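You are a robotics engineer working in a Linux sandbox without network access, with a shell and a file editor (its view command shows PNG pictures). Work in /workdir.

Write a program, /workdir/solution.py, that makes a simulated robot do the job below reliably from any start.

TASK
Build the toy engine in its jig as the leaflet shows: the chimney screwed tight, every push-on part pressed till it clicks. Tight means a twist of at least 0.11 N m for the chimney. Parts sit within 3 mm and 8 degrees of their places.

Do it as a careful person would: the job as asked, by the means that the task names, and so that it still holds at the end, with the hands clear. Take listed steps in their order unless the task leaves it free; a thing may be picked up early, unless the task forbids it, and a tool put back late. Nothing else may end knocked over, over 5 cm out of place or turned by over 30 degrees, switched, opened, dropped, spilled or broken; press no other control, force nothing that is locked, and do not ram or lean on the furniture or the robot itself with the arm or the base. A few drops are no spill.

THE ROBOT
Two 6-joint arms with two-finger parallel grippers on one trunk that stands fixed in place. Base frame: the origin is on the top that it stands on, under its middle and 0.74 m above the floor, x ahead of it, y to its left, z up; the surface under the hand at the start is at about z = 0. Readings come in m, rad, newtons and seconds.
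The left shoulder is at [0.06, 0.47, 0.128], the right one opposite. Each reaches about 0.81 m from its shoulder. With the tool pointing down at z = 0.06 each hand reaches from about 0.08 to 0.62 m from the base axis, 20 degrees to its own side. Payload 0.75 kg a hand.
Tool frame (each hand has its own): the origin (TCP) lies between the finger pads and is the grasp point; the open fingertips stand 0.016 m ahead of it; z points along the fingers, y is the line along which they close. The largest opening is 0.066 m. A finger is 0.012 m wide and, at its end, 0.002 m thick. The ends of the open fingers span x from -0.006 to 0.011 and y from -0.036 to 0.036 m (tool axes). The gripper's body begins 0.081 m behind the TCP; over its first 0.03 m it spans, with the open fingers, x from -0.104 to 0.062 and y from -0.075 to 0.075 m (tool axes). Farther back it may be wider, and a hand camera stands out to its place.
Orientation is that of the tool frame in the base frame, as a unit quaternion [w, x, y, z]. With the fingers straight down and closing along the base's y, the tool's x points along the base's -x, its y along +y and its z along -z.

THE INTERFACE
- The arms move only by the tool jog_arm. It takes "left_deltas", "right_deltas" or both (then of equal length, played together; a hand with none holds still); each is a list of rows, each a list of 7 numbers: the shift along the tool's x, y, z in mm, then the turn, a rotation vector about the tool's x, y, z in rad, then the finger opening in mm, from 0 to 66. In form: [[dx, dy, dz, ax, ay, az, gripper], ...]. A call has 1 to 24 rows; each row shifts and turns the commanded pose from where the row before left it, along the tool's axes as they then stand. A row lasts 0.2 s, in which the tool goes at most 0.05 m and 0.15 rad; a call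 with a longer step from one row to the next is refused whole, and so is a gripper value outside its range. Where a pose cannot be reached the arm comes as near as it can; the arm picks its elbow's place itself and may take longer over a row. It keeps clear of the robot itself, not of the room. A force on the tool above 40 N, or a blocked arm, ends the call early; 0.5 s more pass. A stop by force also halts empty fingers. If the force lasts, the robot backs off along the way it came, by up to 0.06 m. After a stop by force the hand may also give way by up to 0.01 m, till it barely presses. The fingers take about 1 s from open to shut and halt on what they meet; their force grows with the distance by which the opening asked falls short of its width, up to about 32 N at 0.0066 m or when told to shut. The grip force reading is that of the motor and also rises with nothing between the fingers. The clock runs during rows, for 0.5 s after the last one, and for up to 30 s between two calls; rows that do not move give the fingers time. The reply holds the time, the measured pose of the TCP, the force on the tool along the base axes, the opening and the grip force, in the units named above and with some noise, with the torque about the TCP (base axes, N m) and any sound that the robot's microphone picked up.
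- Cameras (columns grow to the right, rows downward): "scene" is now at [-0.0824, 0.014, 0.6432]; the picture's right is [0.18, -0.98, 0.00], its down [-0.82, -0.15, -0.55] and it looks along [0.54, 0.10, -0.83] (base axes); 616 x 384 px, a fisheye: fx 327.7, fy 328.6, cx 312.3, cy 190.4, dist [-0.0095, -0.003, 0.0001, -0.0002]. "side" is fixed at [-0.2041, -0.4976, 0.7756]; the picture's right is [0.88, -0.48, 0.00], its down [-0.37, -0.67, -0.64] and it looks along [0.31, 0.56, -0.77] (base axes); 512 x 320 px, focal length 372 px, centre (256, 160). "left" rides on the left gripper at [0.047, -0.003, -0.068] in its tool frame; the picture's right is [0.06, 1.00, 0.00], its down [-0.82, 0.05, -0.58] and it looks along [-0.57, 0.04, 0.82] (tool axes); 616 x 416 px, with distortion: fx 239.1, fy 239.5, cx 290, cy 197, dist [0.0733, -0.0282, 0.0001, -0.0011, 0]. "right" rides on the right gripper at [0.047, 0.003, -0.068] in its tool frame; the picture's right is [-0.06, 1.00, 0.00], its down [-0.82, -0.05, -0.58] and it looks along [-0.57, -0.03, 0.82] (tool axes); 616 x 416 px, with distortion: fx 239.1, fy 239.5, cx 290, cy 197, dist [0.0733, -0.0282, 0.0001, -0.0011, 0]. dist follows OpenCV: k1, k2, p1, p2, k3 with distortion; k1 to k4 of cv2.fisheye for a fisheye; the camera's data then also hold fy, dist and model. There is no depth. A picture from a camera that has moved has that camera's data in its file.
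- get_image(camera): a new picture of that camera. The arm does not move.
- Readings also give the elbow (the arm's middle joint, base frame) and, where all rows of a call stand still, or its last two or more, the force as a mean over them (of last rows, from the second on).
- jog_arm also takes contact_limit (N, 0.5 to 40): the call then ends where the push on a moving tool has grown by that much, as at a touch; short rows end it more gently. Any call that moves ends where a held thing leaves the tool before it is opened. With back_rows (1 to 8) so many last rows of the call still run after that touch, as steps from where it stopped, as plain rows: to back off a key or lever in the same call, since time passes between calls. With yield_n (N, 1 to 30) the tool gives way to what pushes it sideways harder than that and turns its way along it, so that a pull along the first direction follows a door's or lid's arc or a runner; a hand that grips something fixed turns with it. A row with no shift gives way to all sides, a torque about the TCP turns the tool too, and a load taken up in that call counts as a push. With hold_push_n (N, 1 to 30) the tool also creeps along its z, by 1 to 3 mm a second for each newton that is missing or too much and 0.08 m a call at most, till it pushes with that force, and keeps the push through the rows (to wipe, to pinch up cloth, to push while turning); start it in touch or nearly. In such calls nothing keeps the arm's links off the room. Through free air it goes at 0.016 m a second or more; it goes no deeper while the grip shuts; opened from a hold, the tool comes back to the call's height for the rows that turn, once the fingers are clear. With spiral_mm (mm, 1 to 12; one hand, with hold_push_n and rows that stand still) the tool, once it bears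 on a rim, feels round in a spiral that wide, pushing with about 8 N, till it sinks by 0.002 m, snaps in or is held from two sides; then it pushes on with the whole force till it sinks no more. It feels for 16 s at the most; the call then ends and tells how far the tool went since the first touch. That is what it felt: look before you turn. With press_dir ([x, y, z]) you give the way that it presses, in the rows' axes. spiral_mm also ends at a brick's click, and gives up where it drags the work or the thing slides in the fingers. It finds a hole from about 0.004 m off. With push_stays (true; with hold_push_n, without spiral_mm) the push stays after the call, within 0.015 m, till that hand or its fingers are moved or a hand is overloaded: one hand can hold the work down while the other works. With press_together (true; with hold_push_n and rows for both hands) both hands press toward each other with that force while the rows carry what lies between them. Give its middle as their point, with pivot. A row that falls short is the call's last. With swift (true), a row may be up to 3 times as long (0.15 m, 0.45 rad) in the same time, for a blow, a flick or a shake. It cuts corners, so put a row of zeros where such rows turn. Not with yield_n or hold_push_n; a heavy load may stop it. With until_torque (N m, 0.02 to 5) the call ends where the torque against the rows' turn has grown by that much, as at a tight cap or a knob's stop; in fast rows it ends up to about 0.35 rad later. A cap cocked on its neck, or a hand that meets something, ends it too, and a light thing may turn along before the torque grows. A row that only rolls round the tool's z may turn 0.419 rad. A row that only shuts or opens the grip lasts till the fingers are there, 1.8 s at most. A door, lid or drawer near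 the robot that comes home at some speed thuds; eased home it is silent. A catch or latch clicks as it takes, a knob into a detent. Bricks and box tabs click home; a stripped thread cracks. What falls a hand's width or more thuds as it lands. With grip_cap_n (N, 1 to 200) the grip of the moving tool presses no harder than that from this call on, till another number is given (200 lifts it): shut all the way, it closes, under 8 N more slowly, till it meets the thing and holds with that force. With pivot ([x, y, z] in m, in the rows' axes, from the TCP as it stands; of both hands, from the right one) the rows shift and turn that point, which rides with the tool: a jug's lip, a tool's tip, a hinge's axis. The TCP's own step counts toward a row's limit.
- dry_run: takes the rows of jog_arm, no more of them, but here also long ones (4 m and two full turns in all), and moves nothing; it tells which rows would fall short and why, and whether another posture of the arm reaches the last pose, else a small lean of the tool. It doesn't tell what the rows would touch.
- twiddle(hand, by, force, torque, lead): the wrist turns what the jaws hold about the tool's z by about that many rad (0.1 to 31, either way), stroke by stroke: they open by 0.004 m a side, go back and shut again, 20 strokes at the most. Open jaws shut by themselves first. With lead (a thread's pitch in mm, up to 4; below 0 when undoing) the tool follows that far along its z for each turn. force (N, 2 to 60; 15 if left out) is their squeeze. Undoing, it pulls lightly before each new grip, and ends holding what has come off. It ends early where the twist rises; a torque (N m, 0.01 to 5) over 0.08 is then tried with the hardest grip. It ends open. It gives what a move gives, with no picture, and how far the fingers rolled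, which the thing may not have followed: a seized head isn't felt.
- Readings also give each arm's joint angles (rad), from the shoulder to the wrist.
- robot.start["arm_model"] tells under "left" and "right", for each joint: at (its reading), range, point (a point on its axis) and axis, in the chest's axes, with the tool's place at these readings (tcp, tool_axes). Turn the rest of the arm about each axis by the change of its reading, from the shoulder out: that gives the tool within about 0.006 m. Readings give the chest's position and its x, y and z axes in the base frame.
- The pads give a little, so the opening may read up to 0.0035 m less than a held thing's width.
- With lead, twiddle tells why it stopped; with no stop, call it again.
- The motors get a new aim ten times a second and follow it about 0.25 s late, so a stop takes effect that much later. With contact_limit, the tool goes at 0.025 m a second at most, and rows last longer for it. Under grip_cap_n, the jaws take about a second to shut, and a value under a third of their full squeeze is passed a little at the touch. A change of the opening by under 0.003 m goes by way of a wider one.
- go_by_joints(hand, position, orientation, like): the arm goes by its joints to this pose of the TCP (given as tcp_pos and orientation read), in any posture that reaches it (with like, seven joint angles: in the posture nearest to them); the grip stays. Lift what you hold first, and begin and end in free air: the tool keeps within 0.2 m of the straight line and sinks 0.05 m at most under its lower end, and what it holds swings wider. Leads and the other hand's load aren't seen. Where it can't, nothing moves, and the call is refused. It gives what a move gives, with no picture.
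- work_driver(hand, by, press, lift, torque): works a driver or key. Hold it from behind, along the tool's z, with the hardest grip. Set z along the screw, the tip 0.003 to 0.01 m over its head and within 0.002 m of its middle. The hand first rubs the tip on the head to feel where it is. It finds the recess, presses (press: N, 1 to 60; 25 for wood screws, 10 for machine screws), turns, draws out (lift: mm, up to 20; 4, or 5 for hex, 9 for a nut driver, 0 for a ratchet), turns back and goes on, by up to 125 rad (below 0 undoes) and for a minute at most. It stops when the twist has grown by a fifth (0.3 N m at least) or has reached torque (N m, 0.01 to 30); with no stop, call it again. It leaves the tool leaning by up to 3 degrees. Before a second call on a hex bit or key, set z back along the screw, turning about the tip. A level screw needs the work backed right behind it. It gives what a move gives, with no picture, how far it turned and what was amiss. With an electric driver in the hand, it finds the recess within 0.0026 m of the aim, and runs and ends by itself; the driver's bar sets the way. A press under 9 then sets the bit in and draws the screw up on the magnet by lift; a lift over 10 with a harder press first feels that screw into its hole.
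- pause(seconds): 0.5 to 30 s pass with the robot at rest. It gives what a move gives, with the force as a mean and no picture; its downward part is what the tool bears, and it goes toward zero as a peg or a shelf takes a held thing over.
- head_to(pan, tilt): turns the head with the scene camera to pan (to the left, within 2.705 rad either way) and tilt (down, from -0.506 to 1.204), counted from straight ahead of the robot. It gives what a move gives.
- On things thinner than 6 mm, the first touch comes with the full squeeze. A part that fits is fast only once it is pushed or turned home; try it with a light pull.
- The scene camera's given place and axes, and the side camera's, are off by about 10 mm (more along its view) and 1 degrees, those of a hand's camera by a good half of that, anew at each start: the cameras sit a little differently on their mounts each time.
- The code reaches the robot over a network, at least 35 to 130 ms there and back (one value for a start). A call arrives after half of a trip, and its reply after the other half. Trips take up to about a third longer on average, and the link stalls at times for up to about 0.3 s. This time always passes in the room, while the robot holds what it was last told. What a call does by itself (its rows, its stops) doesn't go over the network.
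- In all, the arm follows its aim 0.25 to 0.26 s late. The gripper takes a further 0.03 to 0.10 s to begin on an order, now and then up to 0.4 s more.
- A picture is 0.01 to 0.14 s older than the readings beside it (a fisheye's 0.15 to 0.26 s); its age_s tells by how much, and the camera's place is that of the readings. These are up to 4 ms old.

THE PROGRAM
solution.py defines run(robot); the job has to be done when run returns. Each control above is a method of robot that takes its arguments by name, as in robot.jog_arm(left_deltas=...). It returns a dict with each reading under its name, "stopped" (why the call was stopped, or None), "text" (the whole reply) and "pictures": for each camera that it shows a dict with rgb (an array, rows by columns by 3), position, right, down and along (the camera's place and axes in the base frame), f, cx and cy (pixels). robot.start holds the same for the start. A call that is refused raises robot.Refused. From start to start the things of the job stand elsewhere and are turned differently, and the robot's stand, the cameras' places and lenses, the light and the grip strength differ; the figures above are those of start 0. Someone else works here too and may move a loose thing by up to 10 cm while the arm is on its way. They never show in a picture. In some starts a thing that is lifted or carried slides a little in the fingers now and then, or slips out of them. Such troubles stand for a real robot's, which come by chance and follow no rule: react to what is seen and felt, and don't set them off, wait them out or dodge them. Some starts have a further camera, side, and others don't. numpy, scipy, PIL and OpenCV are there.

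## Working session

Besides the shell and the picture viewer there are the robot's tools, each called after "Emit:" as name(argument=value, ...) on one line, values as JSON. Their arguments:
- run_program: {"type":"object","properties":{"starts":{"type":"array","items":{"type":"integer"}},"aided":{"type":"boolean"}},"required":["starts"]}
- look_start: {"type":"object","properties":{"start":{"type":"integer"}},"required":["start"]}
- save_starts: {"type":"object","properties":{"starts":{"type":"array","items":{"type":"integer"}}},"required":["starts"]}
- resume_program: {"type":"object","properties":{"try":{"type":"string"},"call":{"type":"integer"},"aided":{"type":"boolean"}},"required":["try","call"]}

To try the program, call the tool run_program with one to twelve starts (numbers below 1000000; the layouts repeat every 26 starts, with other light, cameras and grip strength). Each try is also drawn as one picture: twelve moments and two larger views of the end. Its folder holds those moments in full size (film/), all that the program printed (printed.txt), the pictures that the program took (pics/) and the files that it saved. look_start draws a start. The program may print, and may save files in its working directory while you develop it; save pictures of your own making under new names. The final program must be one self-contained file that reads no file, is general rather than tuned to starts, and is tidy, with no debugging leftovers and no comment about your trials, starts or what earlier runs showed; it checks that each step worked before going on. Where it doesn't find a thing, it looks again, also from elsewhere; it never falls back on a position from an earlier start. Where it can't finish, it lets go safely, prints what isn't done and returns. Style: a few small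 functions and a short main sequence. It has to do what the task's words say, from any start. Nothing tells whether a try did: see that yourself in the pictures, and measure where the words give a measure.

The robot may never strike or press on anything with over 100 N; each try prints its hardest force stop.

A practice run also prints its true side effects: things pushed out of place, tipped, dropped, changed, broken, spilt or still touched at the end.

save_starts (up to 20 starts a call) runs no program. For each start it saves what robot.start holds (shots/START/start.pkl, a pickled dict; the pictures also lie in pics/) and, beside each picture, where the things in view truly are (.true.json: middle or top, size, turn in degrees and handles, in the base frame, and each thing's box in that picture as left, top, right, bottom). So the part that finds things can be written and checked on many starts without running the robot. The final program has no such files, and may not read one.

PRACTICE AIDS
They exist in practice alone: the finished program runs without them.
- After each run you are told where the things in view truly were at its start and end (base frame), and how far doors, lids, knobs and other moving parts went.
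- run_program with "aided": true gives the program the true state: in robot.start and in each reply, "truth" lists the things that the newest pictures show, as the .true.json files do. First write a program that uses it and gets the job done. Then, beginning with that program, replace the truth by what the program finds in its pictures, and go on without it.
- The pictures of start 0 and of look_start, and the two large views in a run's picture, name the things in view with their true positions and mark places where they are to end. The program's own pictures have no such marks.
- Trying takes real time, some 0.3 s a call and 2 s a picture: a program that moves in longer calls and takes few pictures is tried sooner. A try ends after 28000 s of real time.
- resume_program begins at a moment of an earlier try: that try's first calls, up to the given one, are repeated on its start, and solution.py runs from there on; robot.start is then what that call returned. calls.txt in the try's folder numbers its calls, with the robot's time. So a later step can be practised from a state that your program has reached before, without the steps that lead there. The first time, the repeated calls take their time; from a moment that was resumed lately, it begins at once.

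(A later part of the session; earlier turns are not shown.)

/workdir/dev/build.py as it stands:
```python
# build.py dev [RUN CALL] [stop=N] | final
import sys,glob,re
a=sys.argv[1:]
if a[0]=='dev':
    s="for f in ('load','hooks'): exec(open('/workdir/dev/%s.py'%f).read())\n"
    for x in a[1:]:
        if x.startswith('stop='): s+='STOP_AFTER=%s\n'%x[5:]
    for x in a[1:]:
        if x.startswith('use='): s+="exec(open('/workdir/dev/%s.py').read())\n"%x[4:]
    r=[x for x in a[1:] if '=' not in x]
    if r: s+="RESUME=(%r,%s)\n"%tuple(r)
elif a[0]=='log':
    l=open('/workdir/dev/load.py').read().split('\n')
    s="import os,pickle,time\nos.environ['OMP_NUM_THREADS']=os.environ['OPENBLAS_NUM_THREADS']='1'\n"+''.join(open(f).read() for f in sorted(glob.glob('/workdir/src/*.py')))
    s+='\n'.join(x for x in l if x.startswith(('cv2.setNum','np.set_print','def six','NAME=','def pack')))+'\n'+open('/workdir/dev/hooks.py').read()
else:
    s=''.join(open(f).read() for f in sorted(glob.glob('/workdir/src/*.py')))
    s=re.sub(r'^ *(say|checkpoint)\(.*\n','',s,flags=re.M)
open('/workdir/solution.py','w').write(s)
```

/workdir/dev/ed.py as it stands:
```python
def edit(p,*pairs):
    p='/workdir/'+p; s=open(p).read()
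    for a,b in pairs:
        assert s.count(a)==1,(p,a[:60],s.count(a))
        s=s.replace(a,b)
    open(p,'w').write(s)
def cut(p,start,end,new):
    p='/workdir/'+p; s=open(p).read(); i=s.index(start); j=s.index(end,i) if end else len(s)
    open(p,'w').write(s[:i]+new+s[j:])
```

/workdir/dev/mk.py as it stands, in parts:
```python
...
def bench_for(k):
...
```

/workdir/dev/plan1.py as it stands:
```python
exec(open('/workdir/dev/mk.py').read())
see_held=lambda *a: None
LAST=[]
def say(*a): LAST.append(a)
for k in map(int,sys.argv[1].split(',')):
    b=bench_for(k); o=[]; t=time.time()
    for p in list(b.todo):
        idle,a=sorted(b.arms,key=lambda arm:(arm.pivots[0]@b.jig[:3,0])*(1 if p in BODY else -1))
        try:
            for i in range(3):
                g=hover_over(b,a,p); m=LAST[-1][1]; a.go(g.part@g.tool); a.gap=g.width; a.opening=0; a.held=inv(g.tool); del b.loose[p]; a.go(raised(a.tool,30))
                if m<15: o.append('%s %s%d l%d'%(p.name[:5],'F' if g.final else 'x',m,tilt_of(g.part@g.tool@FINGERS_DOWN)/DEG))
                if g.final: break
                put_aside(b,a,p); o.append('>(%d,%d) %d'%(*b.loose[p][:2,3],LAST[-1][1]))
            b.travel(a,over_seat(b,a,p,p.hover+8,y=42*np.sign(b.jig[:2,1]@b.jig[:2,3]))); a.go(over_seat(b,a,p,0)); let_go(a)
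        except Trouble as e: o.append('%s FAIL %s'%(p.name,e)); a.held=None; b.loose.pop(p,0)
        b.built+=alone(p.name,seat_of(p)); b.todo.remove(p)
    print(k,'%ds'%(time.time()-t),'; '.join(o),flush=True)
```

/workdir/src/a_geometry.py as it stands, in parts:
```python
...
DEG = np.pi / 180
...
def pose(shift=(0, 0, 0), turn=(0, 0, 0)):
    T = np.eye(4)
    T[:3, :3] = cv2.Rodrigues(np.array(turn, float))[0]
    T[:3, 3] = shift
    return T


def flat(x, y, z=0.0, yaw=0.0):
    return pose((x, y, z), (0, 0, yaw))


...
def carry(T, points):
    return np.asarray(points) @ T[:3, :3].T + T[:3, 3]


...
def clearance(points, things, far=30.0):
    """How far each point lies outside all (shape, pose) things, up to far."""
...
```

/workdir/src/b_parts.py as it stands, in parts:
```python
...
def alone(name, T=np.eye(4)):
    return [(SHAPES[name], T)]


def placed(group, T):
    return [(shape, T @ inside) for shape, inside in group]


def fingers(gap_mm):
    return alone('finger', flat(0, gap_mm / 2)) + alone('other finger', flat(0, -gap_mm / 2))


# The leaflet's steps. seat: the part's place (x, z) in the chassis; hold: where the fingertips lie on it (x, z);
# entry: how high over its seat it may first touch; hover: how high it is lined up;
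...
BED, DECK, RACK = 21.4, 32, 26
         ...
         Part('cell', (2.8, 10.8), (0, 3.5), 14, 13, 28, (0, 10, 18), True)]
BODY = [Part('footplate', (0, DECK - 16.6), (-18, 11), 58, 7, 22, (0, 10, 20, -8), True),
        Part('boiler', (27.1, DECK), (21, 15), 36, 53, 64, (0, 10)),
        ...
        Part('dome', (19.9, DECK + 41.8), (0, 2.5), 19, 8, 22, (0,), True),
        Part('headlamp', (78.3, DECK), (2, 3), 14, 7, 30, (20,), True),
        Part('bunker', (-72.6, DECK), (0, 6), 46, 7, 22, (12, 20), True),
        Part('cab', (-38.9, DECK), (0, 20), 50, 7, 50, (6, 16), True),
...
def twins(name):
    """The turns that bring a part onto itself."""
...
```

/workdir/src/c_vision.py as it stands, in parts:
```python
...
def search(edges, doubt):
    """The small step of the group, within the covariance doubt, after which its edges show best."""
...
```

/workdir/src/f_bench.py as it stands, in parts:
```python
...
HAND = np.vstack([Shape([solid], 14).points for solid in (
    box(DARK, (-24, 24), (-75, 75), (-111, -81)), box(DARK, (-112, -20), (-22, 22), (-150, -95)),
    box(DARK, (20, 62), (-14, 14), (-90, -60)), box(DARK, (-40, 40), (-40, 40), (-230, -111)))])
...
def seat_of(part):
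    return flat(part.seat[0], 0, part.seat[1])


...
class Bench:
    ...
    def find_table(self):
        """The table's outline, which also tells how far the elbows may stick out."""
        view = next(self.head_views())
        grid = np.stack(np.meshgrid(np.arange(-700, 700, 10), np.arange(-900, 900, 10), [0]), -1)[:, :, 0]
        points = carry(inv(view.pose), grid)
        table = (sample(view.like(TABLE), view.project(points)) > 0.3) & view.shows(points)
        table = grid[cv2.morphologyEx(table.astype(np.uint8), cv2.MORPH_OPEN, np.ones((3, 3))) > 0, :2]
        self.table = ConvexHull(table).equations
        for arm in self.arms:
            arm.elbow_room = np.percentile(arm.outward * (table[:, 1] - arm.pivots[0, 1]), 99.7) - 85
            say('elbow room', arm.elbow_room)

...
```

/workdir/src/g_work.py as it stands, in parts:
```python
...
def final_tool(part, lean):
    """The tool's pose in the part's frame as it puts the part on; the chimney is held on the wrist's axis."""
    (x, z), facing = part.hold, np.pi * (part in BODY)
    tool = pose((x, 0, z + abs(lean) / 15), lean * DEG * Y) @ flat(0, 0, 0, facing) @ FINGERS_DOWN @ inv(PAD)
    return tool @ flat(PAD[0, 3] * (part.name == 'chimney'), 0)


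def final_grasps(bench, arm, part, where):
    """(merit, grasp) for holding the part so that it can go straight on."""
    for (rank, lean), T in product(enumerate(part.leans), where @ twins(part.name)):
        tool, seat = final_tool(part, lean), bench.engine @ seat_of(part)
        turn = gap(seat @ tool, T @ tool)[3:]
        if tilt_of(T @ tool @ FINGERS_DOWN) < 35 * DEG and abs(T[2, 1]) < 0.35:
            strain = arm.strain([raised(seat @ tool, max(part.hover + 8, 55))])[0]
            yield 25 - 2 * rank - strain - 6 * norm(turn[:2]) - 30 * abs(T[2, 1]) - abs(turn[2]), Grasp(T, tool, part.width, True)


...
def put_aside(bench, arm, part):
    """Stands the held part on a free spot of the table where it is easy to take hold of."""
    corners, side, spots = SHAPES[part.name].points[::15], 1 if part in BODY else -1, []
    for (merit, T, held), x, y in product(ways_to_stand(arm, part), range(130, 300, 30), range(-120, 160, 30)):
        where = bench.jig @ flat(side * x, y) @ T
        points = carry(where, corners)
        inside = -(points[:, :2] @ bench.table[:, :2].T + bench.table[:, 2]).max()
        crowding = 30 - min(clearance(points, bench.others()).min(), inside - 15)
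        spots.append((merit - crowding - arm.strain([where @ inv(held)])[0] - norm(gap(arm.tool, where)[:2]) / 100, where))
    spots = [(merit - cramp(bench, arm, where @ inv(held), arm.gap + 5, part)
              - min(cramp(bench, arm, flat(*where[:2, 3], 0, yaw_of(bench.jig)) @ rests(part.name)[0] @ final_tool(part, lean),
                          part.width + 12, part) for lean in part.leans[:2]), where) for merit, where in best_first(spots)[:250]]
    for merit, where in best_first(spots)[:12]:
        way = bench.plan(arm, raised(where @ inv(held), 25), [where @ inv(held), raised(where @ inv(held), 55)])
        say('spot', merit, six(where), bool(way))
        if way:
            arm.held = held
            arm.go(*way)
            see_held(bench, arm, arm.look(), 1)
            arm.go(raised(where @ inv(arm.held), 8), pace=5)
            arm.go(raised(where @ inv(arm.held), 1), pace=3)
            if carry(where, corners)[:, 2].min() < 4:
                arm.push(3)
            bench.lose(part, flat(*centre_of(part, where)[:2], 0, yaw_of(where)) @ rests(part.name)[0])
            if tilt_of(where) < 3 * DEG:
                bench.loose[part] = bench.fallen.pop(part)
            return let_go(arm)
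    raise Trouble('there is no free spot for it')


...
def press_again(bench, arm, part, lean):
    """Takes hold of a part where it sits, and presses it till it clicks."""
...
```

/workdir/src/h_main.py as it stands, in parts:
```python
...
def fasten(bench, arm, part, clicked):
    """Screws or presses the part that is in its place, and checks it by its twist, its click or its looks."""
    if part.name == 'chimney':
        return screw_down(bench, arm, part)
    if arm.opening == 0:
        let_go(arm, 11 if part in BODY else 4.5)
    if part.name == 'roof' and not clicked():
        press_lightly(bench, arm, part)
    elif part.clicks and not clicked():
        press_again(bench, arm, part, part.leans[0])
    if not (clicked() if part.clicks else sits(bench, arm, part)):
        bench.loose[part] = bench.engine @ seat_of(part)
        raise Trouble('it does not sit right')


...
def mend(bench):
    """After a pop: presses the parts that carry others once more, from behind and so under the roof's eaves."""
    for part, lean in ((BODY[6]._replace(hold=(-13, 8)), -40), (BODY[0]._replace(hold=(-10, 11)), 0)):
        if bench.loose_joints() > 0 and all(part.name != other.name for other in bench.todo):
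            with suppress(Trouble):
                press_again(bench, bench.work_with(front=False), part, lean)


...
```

```bash
cd /workdir; cat runs/048_start154/log.txt | cut -c1-200; grep -h "elbow room" runs/048*/log.txt runs/044_start128/log.txt | tr '\n' ' '; sed -n '/CHECKPOINT before footplate/,$p' runs/048_start146/log.txt | grep -v " ease \| held \| engine " | cut -c1-300 | head -50
```

```text
[4] large 0.49 [104.27 -37.8 0. -0. -0. -90.35]
[4] arrow [0.23 0.04]
[6] anchor 0.73 [ 0.97 0.76 6.06 -0.01 -0.08 -0.07]
[6] elbow room 5.01
[6] elbow room 334.99
[8] anchor 0.72 [ 0.92 0.68 6.11 -0.02 -0.07 -0.06]
[8] large 0.67 [411.13 26.3 0. 0. 0. -89. ]
[10] anchor 0.72 [ 0.87 0.72 6.02 -0.02 -0.07 -0.07]
[10] large 0.3 [ 80.93 202.96 0. -0. -0. -90.24]
[10] learnt [104.27 -37.8 0. -0. -0. -90.35] [0. 0. 0. 0. 0. 0.] [ 0. -0. 0. -0. -0. 0.]
[10] END real 45 cpu 13 sim 19 mem 197
[6] elbow room 65.11 [6] elbow room 344.89 [64] elbow room 75.11 [64] elbow room 334.89 [6] elbow room 105.0 [6] elbow room 335.0 [64] elbow room 75.0 [64] elbow room 345.0 [6] elbow room 55.01 [6] elbow room 334.99 [64] elbow room 75.01 [64] elbow room 344.99 [6] elbow room 74.91 [6] elbow room 345.09 [64] elbow room 64.91 [64] elbow room 345.09 [6] elbow room 325.0 [6] elbow room 35.0 [74] elbow room 325.0 [74] elbow room 35.0 [6] elbow room 5.01 [6] elbow room 334.99 [62] elbow room 25.2 [62] elbow room 334.8 [413] CHECKPOINT before footplate real 1013 cpu 120 sim 624
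[416] grasp 24.93 True 58 [-20.3 0. 27. 0. -0. 180. ] [ [284., 445., 140.] ,  [261., 292., 119.] ,  [237., 138., 97.] ,  [237., 138., 97.] ]
[418] explain 0.38 [( 0.41 ,  [-1., -0., 0., 0., 0., -0.]  , ( 0.2 ,  [27., -1., 0., 0., 0., -0.]  , ( 0.16 ,  [-61., 0., 0., 0., 0., -0.]  ]
[418] see footplate 0.74 453 [ 0.02 0. 0.18 -0.02 -0.29 -0. ]
[422] see footplate 0.75 454 [ 1.04 0.22 0.01 0. -0.05 0.02]
[425] gripped 56.9 [ 0.63 -0.4 0.21]
[428] way [ [237., 138., 120.] ,  [181., 74., 120.] ,  [125., 10., 120.] ,  [125., 10., 94.] ]
[438]  >> jog_arm ["left hand out of reach, approached as far as the arm can: row 2 (row 2: the arm would meet the robot's body; short by 0.003 m and 0.0 rad "]
[439] TROUBLE footplate out of reach [ 102.31 10.37 91.22 -125.84 -127.54 -1.33] 56.9
[442] spot -9.56 [-41.56 277.78 0. -0.05 -0.06 65.97] True
[453] grasp 24.55 True 58 [-20.3 0. 27. 0. -0. 180. ] [ [-51., 258., 83.] ,  [-50., 258., 90.] ,  [-50., 259., 97.] ,  [-50., 259., 97.] ]
[455] explain 0.42 [( 0.45 ,  [-0., -0., 0., 0., 0., -0.]  , ( 0.24 ,  [40., -0., 0., 0., 0., -0.]  , ( 0.15 ,  [-54., -0., 0., 0., 0., -0.]  ]
[455] see footplate 0.73 455 [-0.04 -0.01 -0.35 -0.01 0.01 -0.01]
[458] see footplate 0.77 455 [-0.22 0.13 0.07 -0.02 -0.05 0.01]
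[461] gripped 56.9 [-0.39 0.13 -0.56]
[464] way [ [-51., 258., 120.] ,  [ 97., 135., 120.] ,  [125., 11., 120.] ,  [125., 11., 94.] ]
[476] hold 6.68
[481] entry [ 0.53 -0.35 9.39 -0.16 -0.19 0.28]
[482] down 4.5 [ 0.63 -0.35 9.19 -0.16 -0.19 0.28]
[483] down 2 [ 2.36 -0.35 9.45 -0.16 -0.68 0.28]
[484] push 4 [ 8.6 -1.16 10.23 -0.32 -2.3 0.77] [0.11, 3.76, -1.59]
[485] push 8 [13.05 -1.05 10.9 -0.4 -3.51 0.94] [-0.34, 5.82, -1.0]
[487] relaxed [12.45 -2.58 17.05 -0.74 -3.84 0.79]
[494] hold 6.67
[495]  >> jog_arm ["left hand out of reach, approached as far as the arm can: row 1 (row 1: the arm would meet the robot's body; short by 0.003 m and 0.0 rad "]
[496] TROUBLE footplate out of reach [ 103.81 13.7 85.71 -124.94 -128.42 -1.34] 56.9
[499] spot -9.5 [-41.56 277.78 0. -0.05 -0.06 65.97] True
[510] grasp 24.55 True 58 [-20.3 0. 27. 0. -0. 180. ] [ [-50., 259., 81.] ,  [-50., 259., 89.] ,  [-50., 259., 97.] ,  [-50., 259., 97.] ]
[512] explain 0.43 [( 0.46 ,  [ 0., -1., 0., 0., 0., -0.]  , ( 0.25 ,  [41., -1., 0., 0., 0., -0.]  , ( 0.16 ,  [-46., -0., 0., 0., 0., 180.]  ]
[512] see footplate 0.73 452 [-0.04 -0. -0.3 -0.01 0. -0. ]
[515] see footplate 0.78 455 [ 0.2 0.54 0.2 0.02 -0.06 -0.13]
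[519] gripped 56.7 [ 0.23 0.47 -0.06]
[522] way [ [-50., 259., 120.] ,  [ 97., 135., 120.] ,  [124., 11., 120.] ,  [124., 11., 95.] ]
[533] hold 6.79
[538] entry [-1.01 0.51 8.03 0.23 0.16 -0.05]
[539]  >> jog_arm ["left hand out of reach, approached as far as the arm can: row 1 (row 1: the arm would meet the robot's body; short by 0.005 m and 0.0 rad "]
[540] TROUBLE footplate out of reach [ 104.43 13.51 84.3 -125.69 -127.35 -0.75] 56.7
[543] spot -9.51 [-41.56 277.78 0. -0.05 -0.06 65.97] True
[554] grasp 24.55 True 58 [-20.3 0. 27. 0. -0. 180. ] [ [-49., 261., 82.] ,  [-50., 260., 89.] ,  [-50., 259., 97.] ,  [-50., 259., 97.] ]
[556] explain 0.43 [( 0.46 ,  [ 1., -1., 0., 0., 0., 0.]  , ( 0.27 ,  [42., -1., 0., 0., 0., 0.]  , ( 0.17 ,  [ -46., -1., 0., -0., -0., -180.]  ]
[556] see footplate 0.73 451 [-0.03 -0. -0.21 0.01 0.01 0. ]
[559] see footplate 0.78 455 [-0.18 0.35 -0.08 -0.01 0.04 -0.04]
[562] gripped 56.8 [ 0.91 -0.18 0.02]
[565] way [ [-48., 259., 120.] ,  [ 98., 135., 120.] ,  [124., 10., 120.] ,  [124., 10., 95.] ]
[578] hold 6.57
[579]  >> jog_arm ["left hand out of reach, approached as far as the arm can: row 1 (row 1: the arm would meet the robot's body; short by 0.008 m and 0.0 rad "]
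[580] TROUBLE footplate out of reach [ 102.51 12.98 86.81 -125.51 -127.54 -0.95] 56.8
[583] spot -9.53 [-41.56 277.78 0. -0.05 -0.06 65.97] True
[594] grasp 24.55 True 58 [-20.3 0. 27. 0. -0. 180. ] [ [-51., 260., 82.] ,  [-50., 259., 90.] ,  [-50., 259., 97.] ,  [-50., 259., 97.] ]
[596] explain 0.42 [( 0.46 ,  [ 0., -1., 0., 0., 0., -0.]  , ( 0.26 ,  [41., -1., 0., 0., 0., -0.]  , ( 0.17 ,  [-47., -1., 0., 0., 0., 180.]  ]
```

```bash
cd /workdir && grep -B14 -A12 "TROUBLE" runs/048_start134/log.txt | cut -c1-220 | head -70; grep -h "SEAT\|relaxed" runs/048_start13[789]/log.txt | grep -B1 wheelset | cut -c1-100
```

```text
[70] survey cell 0.27 [ 287.88 319.73 0. -0. -0. -119.89]
[70] survey weight 0.32 [324. 240.77 0. 0. 0. -77.52]
[70] survey chimney 0.63 [ 340.35 -77.06 0.02 -0. -0. -134.65]
[70] survey dome 0.65 [ 220.48 -171.64 0.02 0. 0. -61.96]
[70] survey headlamp 0.38 [ 106.74 -162.82 0.02 -0. -0. -91.07]
[70] CHECKPOINT before chassis real 196 cpu 47 sim 95
[71] grasp 16.31 True 40 [ 1.63 0. 19.58 0. 20. 0. ] [ [288., 438., 143.] ,  [203., 317., 114.] ,  [ 49., 269., 85.] ,  [ 49., 269., 85.] ]
[73] explain 0.16 [( 0.02 ,  [ 9., 27., 0., 0., 0., -22.]  , ( 0.01 ,  [ 47., 13., 0., 0., 0., 150.]  , ( 0.01 ,  [-45., 35., 0., 0., 0., 35.]  ]
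[73] see chassis 0.63 700 [-0.08 0.04 -1.46 -0.02 0.13 -0. ]
[77] see chassis 0.57 700 [-0.32 0.18 0.3 -0.04 0.01 -0.08]
[80] gripped 39.3 [-0.12 0.44 -0.24]
[82] held [ 0.52 ,  0.52 ] [ 0.83 0.16 0.75 0.04 -9.25 -0.35]
[83] way [ [ 53., 290., 120.] ,  [150., 47., 120.] ,  [202., 18., 120.] ,  [202., 18., 73.] ]
[86] held [ 0.16 ,  0.18 ] [-1.28 0.14 -0.26 -0.02 -1.3 0.02]
[86] TROUBLE chassis it does not show in the hand [ 187.87 11.34 71.42 -113.26 -111.48 -27.75] 39.4
[88] held [ 0.17 ,  0.17 ] [-2.1 -0.6 -0.62 0.01 -1.33 -0.11]
[89] spot 2.62 [ 39.26 211.36 0.63 0.02 0. -89.81] True
[91] held [ 0.16 ,  0.49 ] [ 3.19 0.09 -2.04 -0.07 -17.02 0.06]
[100] grasp 25.0 True 40 [-3.7 0. 20. 0. -0. 0. ] [ [ 42., 224., 83.] ,  [ 41., 219., 87.] ,  [ 39., 215., 90.] ,  [ 39., 215., 90.] ]
[102] explain 0.21 [( 0.05 ,  [ 49., 4., 0., -0., -0., -179.]  , ( 0.04 ,  [ -8., 17., 0., 0., 0., -25.]  , ( 0.03 ,  [ -6., -17., 0., 0., 0., 23.]  ]
[102] see chassis 0.63 700 [ 0.21 0.07 -1.15 -0.01 0.02 -0. ]
[103] grasp 24.97 True 40 [-3.7 0. 20. 0. -0. 0. ] [ [ 38., 216., 99.] ,  [ 40., 221., 94.] ,  [ 42., 225., 89.] ,  [ 42., 225., 89.] ]
[105] explain 0.23 [( 0.25 ,  [-0., -0., 1., 0., -0., -0.]  , ( 0.08 ,  [41., -0., 1., 0., -0., -0.]  , ( 0.07 ,  [-44., -0., 1., 0., -0., -0.]  ]
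[105] see chassis 0.65 700 [ 0.31 0.06 -1.17 -0. -0.06 -0.03]
[109] see chassis 0.56 700 [-0.23 0.71 0.14 0.04 0. 0.11]
[113] gripped 39.5 [-0.14 0.96 -0.31]
[115] held [ 0.49 ,  0.49 ] [ 0.17 0.24 0.53 0.02 -0.06 0.13]
--
[221] down 19 [ 0.37 0.65 18.85 0.06 0.06 0.01]
[222] down 12 [ 2.12 0.9 11.76 0.05 0.06 -0.03]
[223] down 5 [0.09 1.6 4.61 0.12 0.3 0.1 ]
[224] push 4 [-0.06 1.47 0.54 0.04 0.54 -0.08] [-0.49, 4.52, 6.14]
[225] push 8 [ 0.13 1.71 0.21 0.05 0.87 -0.07] [-1.51, 7.95, 18.28]
[227] held [ 0.69 ] [ 0.13 0.08 -0.13 -0.02 -0.02 0.03]
[227] engine 0.52 700 [0.09 0.06 0.17] [ 0.04 0.32 0.24 -0.04 0.09 -0.01]
[227] relaxed [ 0.16 1.49 0.28 0.08 0.92 -0.02]
[233] engine 0.54 700 [0.16 0.08 0.31] [ 0. -0.53 -0.21 -0.11 0.05 -0.02]
[233] SEAT wheelset 0.71 [-0.4 1.44 -0.51 -0.03 -0.06 -0.36]
[233] CHECKPOINT before wheelset real 588 cpu 81 sim 357
[234] grasp 25.0 True 57 [ 2.3 0. 19. 0. -0. 0. ] [ [162., 16., 105.] ,  [149., 112., 110.] ,  [136., 208., 115.] ,  [136., 208., 115.] ]
[236] see wheelset 0.28 195 [ 2.25 -4.19 0.03 0.02 0. -1.55]
[241] see wheelset 0.19 236 [ 1.11 1.66 0.23 0. 0. -0.22]
[241] TROUBLE wheelset it has been moved [131.61 204.68 69.88 128.42 125.73 -0.25] 65.9
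[252] explain 0.31 [( 0.29 ,  [ 1., -1., 2., 8., 21., -6.]  , ( 0.05 ,  [ 3., -24., -11., 56., 9., 31.]  , ( 0.04 ,  [ 1., 4., 6., 82., 9., 85.]  ]
[252] FOUND wheelset 0.29 [131.88 205.9 27.91 23.08 9.7 -96.4 ]
[253] grasp 17.91 True 57 [ 2.3 0. 19. 0. -0. 0. ] [ [187., 234., 97.] ,  [151., 199., 101.] ,  [116., 165., 106.] ,  [116., 165., 106.] ]
[255] see wheelset 0.57 232 [-2.28 0.52 -1.1 0.78 0.51 0.58]
[262] see wheelset 0.59 239 [ 0.35 0.16 0.46 -0.21 0.03 0.14]
[268] gripped 55.5 [-0.42 -0.05 -0.53]
[270] held [ 0.56 ,  0.56 ] [ 0.32 0.24 -0.1 -0.01 0.02 0.07]
[271] way [ [128., 200., 120.] ,  [165., 86., 120.] ,  [202., -28., 120.] ,  [202., -28., 102.] ]
[274] held [ 0.63 ] [-0.13 0.07 -0.05 0.01 0.01 0.07]
[274] engine 0.53 700 [0.13 0.1 0.33] [ 0.7 0.51 0. -0.02 0. -0.05]
[279] held [ 0.7 ] [ 0.02 -0.02 -0.03 0.01 -0.01 0.04]
[279] engine 0.49 700 [0.1 0.11 0.28] [ 0.01 0.04 0.31 -0.07 0.04 -0.02]
[144] relaxed [-0.72 -0.86 0.45 -0.13 0.57 0.11]
[150] SEAT geared wheelset 0.78 [-0.56 -0.94 0.05 0.21 0.02 0.12]
[187] relaxed [-0.61 -1.38 0.45 -0.26 0.46 0.11]
[193] SEAT wheelset 0.76 [-0.42 -1.31 0.04 0.15 0.02 0.29]
[225] relaxed [-0.67 -1.04 0.43 -0.13 0.91 0.17]
[231] SEAT wheelset 0.75 [-0.6 -0.97 -0.09 0.03 0.02 0.23]
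--
[146] relaxed [-0.68 -0.73 0.47 -0.26 0.23 0.07]
[152] SEAT geared wheelset 0.82 [ 0.01 -0.73 -0.1 -0.22 -0.03 0.28]
[186] relaxed [-0.56 -1.44 0.28 -0.18 0.2 0.04]
[192] SEAT wheelset 0.77 [-0.44 -1.32 -0.21 -0.01 -0.04 0.24]
[232] relaxed [-0.49 -1.42 0.21 -0.27 0.22 0.06]
[238] SEAT wheelset 0.75 [-0.58 -1.21 -0.36 0. -0.05 0.4 ]
--
[139] relaxed [-0.18 -0.36 0.05 0.04 -0.41 -0.06]
[145] SEAT geared wheelset 0.72 [ 0.65 -0.31 -0.95 -0.14 -0.02 -0.14]
[181] relaxed [-0.34 -0.18 0.04 -0.15 0.06 0.44]
[187] SEAT wheelset 0.69 [-0.48 -0.17 -0.67 -0.14 -0.06 0.04]
[225] relaxed [-0.6 -1.5 0.04 -0.27 -0.11 0.03]
[231] SEAT wheelset 0.69 [-0.47 -1.31 -0.83 0.09 -0.02 0.13]
```

```bash
cd /workdir && cat > dev/piv.py <<'E'
import re,glob,sys,numpy as np
for f in sorted(glob.glob('/workdir/runs/03[46]_*/log.txt')+glob.glob('/workdir/runs/04[4-9]_*/log.txt')+glob.glob('/workdir/runs/0[5-9]*/log.txt')):
    part=None; cur=None
    for l in open(f):
        m=re.search('CHECKPOINT before (.*) real',l)
        if m: part=m[1]
        if part!=sys.argv[1]: continue
        nums=lambda s:[float(x) for x in re.findall(r'-?\d+\.?\d*(?:e-?\d+)?',s)]
        if '] grasp' in l: g=nums(re.search(r'\[([^\]]*)\]',l[6:])[1]); fin='True' in l
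        if '] gripped' in l: cur=[]; sh=nums(l.split('[')[2])
        if '] held' in l and cur is not None: cur.append(nums(l.rsplit('[',1)[1]))
        if ('] hold' in l or 'TROUBLE' in l) and cur:
            c=np.array(cur); print(f.split('/')[-2],fin,'tool',np.round(g,0),'shift x %.1f'%sh[0],'pitch',c[:,4].round(1),'x',c[:,0].sum().round(1)); cur=None
E
python dev/piv.py chassis | cut -c1-170; python dev/piv.py footplate | cut -c1-170
```

```text
044_start118 True tool [ 2.  0. 20.  0. 20.  0.] shift x 0.2 pitch [-13.5] x 1.8
044_start118 True tool [-4.  0. 20.  0. -0.  0.] shift x -0.2 pitch [ 0.2 -0.   0.   0. ] x -1.2
044_start119 True tool [-1.  0. 20.  0. 10.  0.] shift x 0.3 pitch [-0.1 -0.   0.   0. ] x 0.2
044_start121 True tool [ 4.  0. 19.  0. 28.  0.] shift x 0.9 pitch [0.3 0.  0.  0. ] x 0.5
044_start122 True tool [-4.  0. 20.  0. -0.  0.] shift x 1.2 pitch [0.3 0.  0.1 0. ] x -0.3
044_start124 True tool [-4.  0. 20.  0. -0.  0.] shift x -0.9 pitch [0. 0. 0. 0.] x -0.0
044_start128 True tool [-1.  0. 20.  0. 10.  0.] shift x -0.2 pitch [ 0.2  0.1 -0.   0. ] x 0.7
045_start130 True tool [-4.  0. 20.  0. -0.  0.] shift x -0.1 pitch [ 0.2  0.2 -0.   0. ] x -0.2
045_start133 True tool [-4.  0. 20.  0. -0.  0.] shift x 0.4 pitch [ 0.2 -0.   0.   0. ] x -0.2
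045_start135 True tool [-1.  0. 20.  0. 10.  0.] shift x 0.7 pitch [ 0.1 -0.1  0.   0. ] x 0.2
045_start151 True tool [-4.  0. 20.  0. -0.  0.] shift x -0.2 pitch [ 0.3 -0.   0.   0. ] x -1.0
047_start131 True tool [-1.  0. 20.  0. 10.  0.] shift x -0.2 pitch [ 0. -0. -0.  0.] x 0.3
047_start132 True tool [-1.  0. 20.  0. 10.  0.] shift x 0.7 pitch [-9.8 -9.3  0.  -0. ] x 3.4
047_start134 True tool [ 2.  0. 20.  0. 20.  0.] shift x 0.3 pitch [-9.8 -6.7 -0.1 -0. ] x 1.4
047_start136 True tool [-4.  0. 20.  0. -0.  0.] shift x -0.2 pitch [ 0.2 -0.  -0.   0. ] x -0.2
047_start146 True tool [-4.  0. 20.  0. -0.  0.] shift x 0.0 pitch [0.2 0. ] x -0.4
047_start146 True tool [-4.  0. 20.  0. -0.  0.] shift x 0.1 pitch [0.1 0.1 0.  0. ] x 0.4
047_start149 True tool [-4.  0. 20.  0. -0.  0.] shift x -0.1 pitch [-0. -0. -0. -0.] x -0.3
048_start134 True tool [ 2.  0. 20.  0. 20.  0.] shift x -0.1 pitch [-9.2 -1.3] x -0.5
048_start134 True tool [-4.  0. 20.  0. -0.  0.] shift x -0.1 pitch [-0.1  0.2 -0.  -0. ] x -0.0
048_start137 True tool [-4.  0. 20.  0. -0.  0.] shift x 0.8 pitch [ 0.2 -0.   0.   0. ] x 0.3
048_start138 True tool [-1.  0. 20.  0. 10.  0.] shift x -0.0 pitch [ 0.6  0.1 -0.1 -0. ] x 0.0
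048_start139 True tool [-4.  0. 20.  0. -0.  0.] shift x 0.5 pitch [0.1 0.1 0.  0. ] x 0.0
048_start146 True tool [-4.  0. 20.  0. -0.  0.] shift x -0.1 pitch [-0.  -0.1  0.   0. ] x 0.5
044_start118 True tool [-20.   0.  27.   0.  -0. 180.] shift x -0.6 pitch [ 0.2 -0.1  0.   0. ] x -0.1
044_start119 True tool [-20.   0.  27.   0.  -0. 180.] shift x -0.3 pitch [ 0.2 -0.1  0.   0. ] x 0.5
044_start121 True tool [-20.   0.  27.   0.  -0. 180.] shift x 0.6 pitch [-0.1 -0.3  0.2  0. ] x -0.3
044_start122 True tool [-17.   0.  28.  16.   0. 179.] shift x -0.4 pitch [ 0.2  3.7  0.1 -0. ] x -2.0
044_start124 True tool [-17.   0.  28.  16.   0. 179.] shift x 0.6 pitch [ 0.1 -0.1 -0.   0. ] x -0.6
044_start128 True tool [-20.   0.  27.   0.  -0. 180.] shift x 0.8 pitch [5.8 8.1 0.2 0.1] x -4.3
045_start130 True tool [-20.   0.  27.   0.  -0. 180.] shift x 0.0 pitch [-0.  -0.2  0.1  0. ] x -0.2
045_start133 True tool [-20.   0.  27.   0.  -0. 180.] shift x 0.6 pitch [-0.4 -0.1  0.1  0. ] x -0.4
045_start135 True tool [-20.   0.  27.   0.  -0. 180.] shift x 0.5 pitch [-0.2 -0.1  0.   0. ] x -0.1
045_start151 True tool [-20.   0.  27.   0.  -0. 180.] shift x -0.0 pitch [-0.2 -0.2  0.   0. ] x -0.4
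047_start131 True tool [-20.   0.  27.   0.  -0. 180.] shift x 0.2 pitch [ 0.  -0.1  0.1  0. ] x -0.4
047_start132 True tool [-20.   0.  27.   0.  -0. 180.] shift x 1.3 pitch [-0.3 -0.2  0.1  0. ] x -0.5
047_start136 True tool [-20.   0.  27.   0.  -0. 180.] shift x -0.7 pitch [ 5.  -0.1  0.   0. ] x -2.1
047_start149 True tool [-17.   0.  28.  16.   0. 179.] shift x 0.5 pitch [ 0.5 -0.3  0.1  0. ] x -1.1
048_start134 True tool [-20.   0.  27.   0.  -0. 180.] shift x 0.4 pitch [-0.  -0.2  0.2  0. ] x -0.2
048_start137 True tool [-20.   0.  27.   0.  -0. 180.] shift x 0.8 pitch [ 0.  -0.2  0.2  0. ] x -0.2
048_start138 True tool [-20.   0.  27.   0.  -0. 180.] shift x 0.0 pitch [-0.2  0.   0.   0. ] x -0.2
048_start139 True tool [-20.   0.  27.   0.  -0. 180.] shift x 1.1 pitch [-0.2 -0.2  0.2  0. ] x -0.2
048_start146 True tool [-20.   0.  27.   0.  -0. 180.] shift x 0.6 pitch [-0.  -0.2  0.2] x -0.2
048_start146 True tool [-20.   0.  27.   0.  -0. 180.] shift x -0.4 pitch [-0.2  0.   0.  -0. ] x 0.3
048_start146 True tool [-20.   0.  27.   0.  -0. 180.] shift x 0.2 pitch [-0.3 -0.1  0.   0. ] x -0.6
048_start146 True tool [-20.   0.  27.   0.  -0. 180.] shift x 0.9 pitch [-0.4 -0.   0.  -0. ] x -0.5
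048_start146 True tool [-20.   0.  27.   0.  -0. 180.] shift x -0.2 pitch [-0.1 -0.   0.   0. ] x -0.4
048_start146 True tool [-20.   0.  27.   0.  -0. 180.] shift x 0.7 pitch [-0.2 -0.1  0.1] x -0.5
048_start146 True tool [-20.   0.  27.   0.  -0. 180.] shift x -0.5 pitch [-0.2 -0.   0.1  0. ] x -0.4
048_start146 True tool [-20.   0.  27.   0.  -0. 180.] shift x 0.2 pitch [-0.2  0.   0.   0. ] x -0.6
```

```bash
cd /workdir && python - <<'E'
exec(open('dev/ed.py').read())
edit('src/f_bench.py',
("arm.elbow_room = np.percentile(arm.outward * (table[:, 1] - arm.pivots[0, 1]), 99.7) - 85","arm.elbow_room = max(np.percentile(arm.outward * (table[:, 1] - arm.pivots[0, 1]), 99.7) - 85, 25)"))
edit('src/g_work.py',
("tool = pose((x, 0, z + abs(lean) / 15), lean * DEG * Y)","tool = pose((x - lean / 7, 0, z + abs(lean) / 15), lean * DEG * Y)"),
('''def final_grasps(bench, arm, part, where):
    """(merit, grasp) for holding the part so that it can go straight on."""
    for (rank, lean), T in product(enumerate(part.leans), where @ twins(part.name)):
''','''def leans_of(bench, part):
    """The part's leans, without those that bring the hand nearer to the post than need be."""
    room = [clearance(carry(bench.engine @ seat_of(part) @ final_tool(part, lean), HAND), alone('post'), 10).min() for lean in part.leans]
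    return [lean for lean, mm in zip(part.leans, room) if mm > max(room) - 2]


def final_grasps(bench, arm, part, where):
    """(merit, grasp) for holding the part so that it can go straight on."""
    for (rank, lean), T in product(enumerate(leans_of(bench, part)), where @ twins(part.name)):
'''),
("for lean in part.leans[:2]), where)","for lean in leans_of(bench, part)[:2]), where)"))
edit('src/h_main.py',("press_again(bench, arm, part, part.leans[0])","press_again(bench, arm, part, leans_of(bench, part)[0])"),
("hold=(-13, 8)), -40)","hold=(-18.7, 8)), -40)"))
edit('src/b_parts.py',("(-18, 11), 58","(-13, 11), 58"),("(78.3, DECK), (2, 3)","(78.3, DECK), (4.9, 3)"),("46, 7, 22, (12, 20), True","46, 7, 22, (12, 20, -6), True"),
("hold: where the fingertips lie on it (x, z)","hold: where upright fingertips lie on it (x, z)"))
E
cat dev/mk.py | head -40; cat > dev/ln.py <<'E'
exec(open('/workdir/dev/mk.py').read())
for k in (0,16,24):
    b=bench_for(k); print(k,[(p.name,leans_of(b,p)) for p in b.todo])
b=bench_for(0)
for p in list(b.todo):
    print(p.name,[(l,round(clearance(np.vstack([carry(T,s.points) for s,T in placed(fingers(p.width),seat_of(p)@final_tool(p,l))]),b.built+alone('jig',flat(0,0,-BED))).min(),1)) for l in p.leans]); b.built+=alone(p.name,seat_of(p))
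E
python dev/ln.py
```

```text
exec(open('/workdir/dev/lay.py').read().split("if __name__")[0])
class NoRobot:
    def __init__(s,k): s.start=pickle.load(open('/workdir/shots/%d/start.pkl'%k,'rb'))
    def dry_run(s,**k): return {'text':''}
def put(a,T): a.joints=a.route([T],100)[-1]; a.command=T; a.sag=0*a.sag
def bench_for(k):
    b=Bench(NoRobot(k)); T=layout(k); G=T['geared wheelset']; rack=flat(*G[:2,3],0,yaw_of(G)); b.jig=rack@flat(240,25); b.engine=raised(b.jig,BED)
    b.fixtures+=alone('jig',b.jig)+alone('rack',rack)+(alone('leaflet',T['leaflet']) if 'leaflet' in T else [])
    b.table=ConvexHull(carry(b.jig,[(x,y,0) for x in (-620,900) for y in (-215,470)])[:,:2]).equations
    for p in WORKS+BODY: b.loose[p]=rack@flat(SLOTS[p],0,RACK) if p in SLOTS else T[p.name]
    for a in b.arms:
        a.elbow_room=max(carry(b.jig,[(-620,0,0),(900,0,0)])[:,1]*a.outward)-470-85
        put(a,flat(250,440*a.outward,140,-90*DEG*a.outward)@FINGERS_DOWN)
        def go(*t,a=a,**k):
            w=a.route(t,35)
            if w is None: raise Trouble('oor')
            a.joints=w[-1]; a.command=t[-1]
        a.go=go; a.send=lambda *x,**k: True; a.look=lambda: None
    return b
0 [('chassis', [0, 10, 20, 28, -10]), ('geared wheelset', [0]), ('wheelset', [0]), ('wheelset', [0]), ('motor', [0, 12]), ('weight', [0, -12]), ('cell', [0, 10, 18]), ('footplate', [0, 10, 20, -8]), ('boiler', [0, 10]), ('chimney', [0]), ('dome', [0]), ('headlamp', [20]), ('bunker', [12, 20, -6]), ('cab', [6, 16]), ('roof', [6, 16])]
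16 [('chassis', [20, 28]), ('geared wheelset', [0]), ('wheelset', [0]), ('wheelset', [0]), ('motor', [0]), ('weight', [0, -12]), ('cell', [10, 18]), ('footplate', [20]), ('boiler', [0, 10]), ('chimney', [0]), ('dome', [0]), ('headlamp', [20]), ('bunker', [-6]), ('cab', [6, 16]), ('roof', [6, 16])]
24 [('chassis', [0, 10, 20, 28, -10]), ('geared wheelset', [0]), ('wheelset', [0]), ('wheelset', [0]), ('motor', [0, 12]), ('weight', [0, -12]), ('cell', [0, 10, 18]), ('footplate', [0, 10, 20, -8]), ('boiler', [0, 10]), ('chimney', [0]), ('dome', [0]), ('headlamp', [20]), ('bunker', [12, 20, -6]), ('cab', [6, 16]), ('roof', [6, 16])]
chassis [(0, np.float64(4.0)), (10, np.float64(3.8)), (20, np.float64(3.6)), (28, np.float64(3.5)), (-10, np.float64(3.8))]
geared wheelset [(0, np.float64(8.6))]
wheelset [(0, np.float64(8.6))]
wheelset [(0, np.float64(8.6))]
motor [(0, np.float64(2.6)), (12, np.float64(2.3))]
weight [(0, np.float64(2.6)), (-12, np.float64(2.3))]
cell [(0, np.float64(4.5)), (10, np.float64(4.7)), (18, np.float64(4.4))]
footplate [(0, np.float64(4.9)), (10, np.float64(5.6)), (20, np.float64(6.6)), (-8, np.float64(5.5))]
boiler [(0, np.float64(14.6)), (10, np.float64(14.6))]
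chimney [(0, np.float64(7.2))]
dome [(0, np.float64(2.5))]
headlamp [(20, np.float64(2.6))]
bunker [(12, np.float64(4.7)), (20, np.float64(4.7)), (-6, np.float64(4.7))]
cab [(6, np.float64(12.0)), (16, np.float64(10.9))]
roof [(6, np.float64(2.6)), (16, np.float64(2.6))]
```

```bash
cd /workdir && python - <<'E'
exec(open('dev/ed.py').read())
edit('src/g_work.py',
('''"""The part's leans, without those that bring the hand nearer to the post than need be."""''','''"""The part's leans, without those that bring widely open fingers nearer to the post than need be."""'''),
("if mm > max(room) - 2]","if mm > max(room) - 2 or part.width < 44]"))
E
python dev/build.py log && timeout 500 python dev/plan1.py 4,16,24
```

```text
4 49s chass F10 l19; cab x-2 l14; >(135,-260) 7
16 51s chass F-4 l0; motor x0 l0; >(-64,-160) 7; cell x-5 l30; >(25,-250) 7
24 47s chass F4 l10; cell x-5 l29; >(175,250) 7
```

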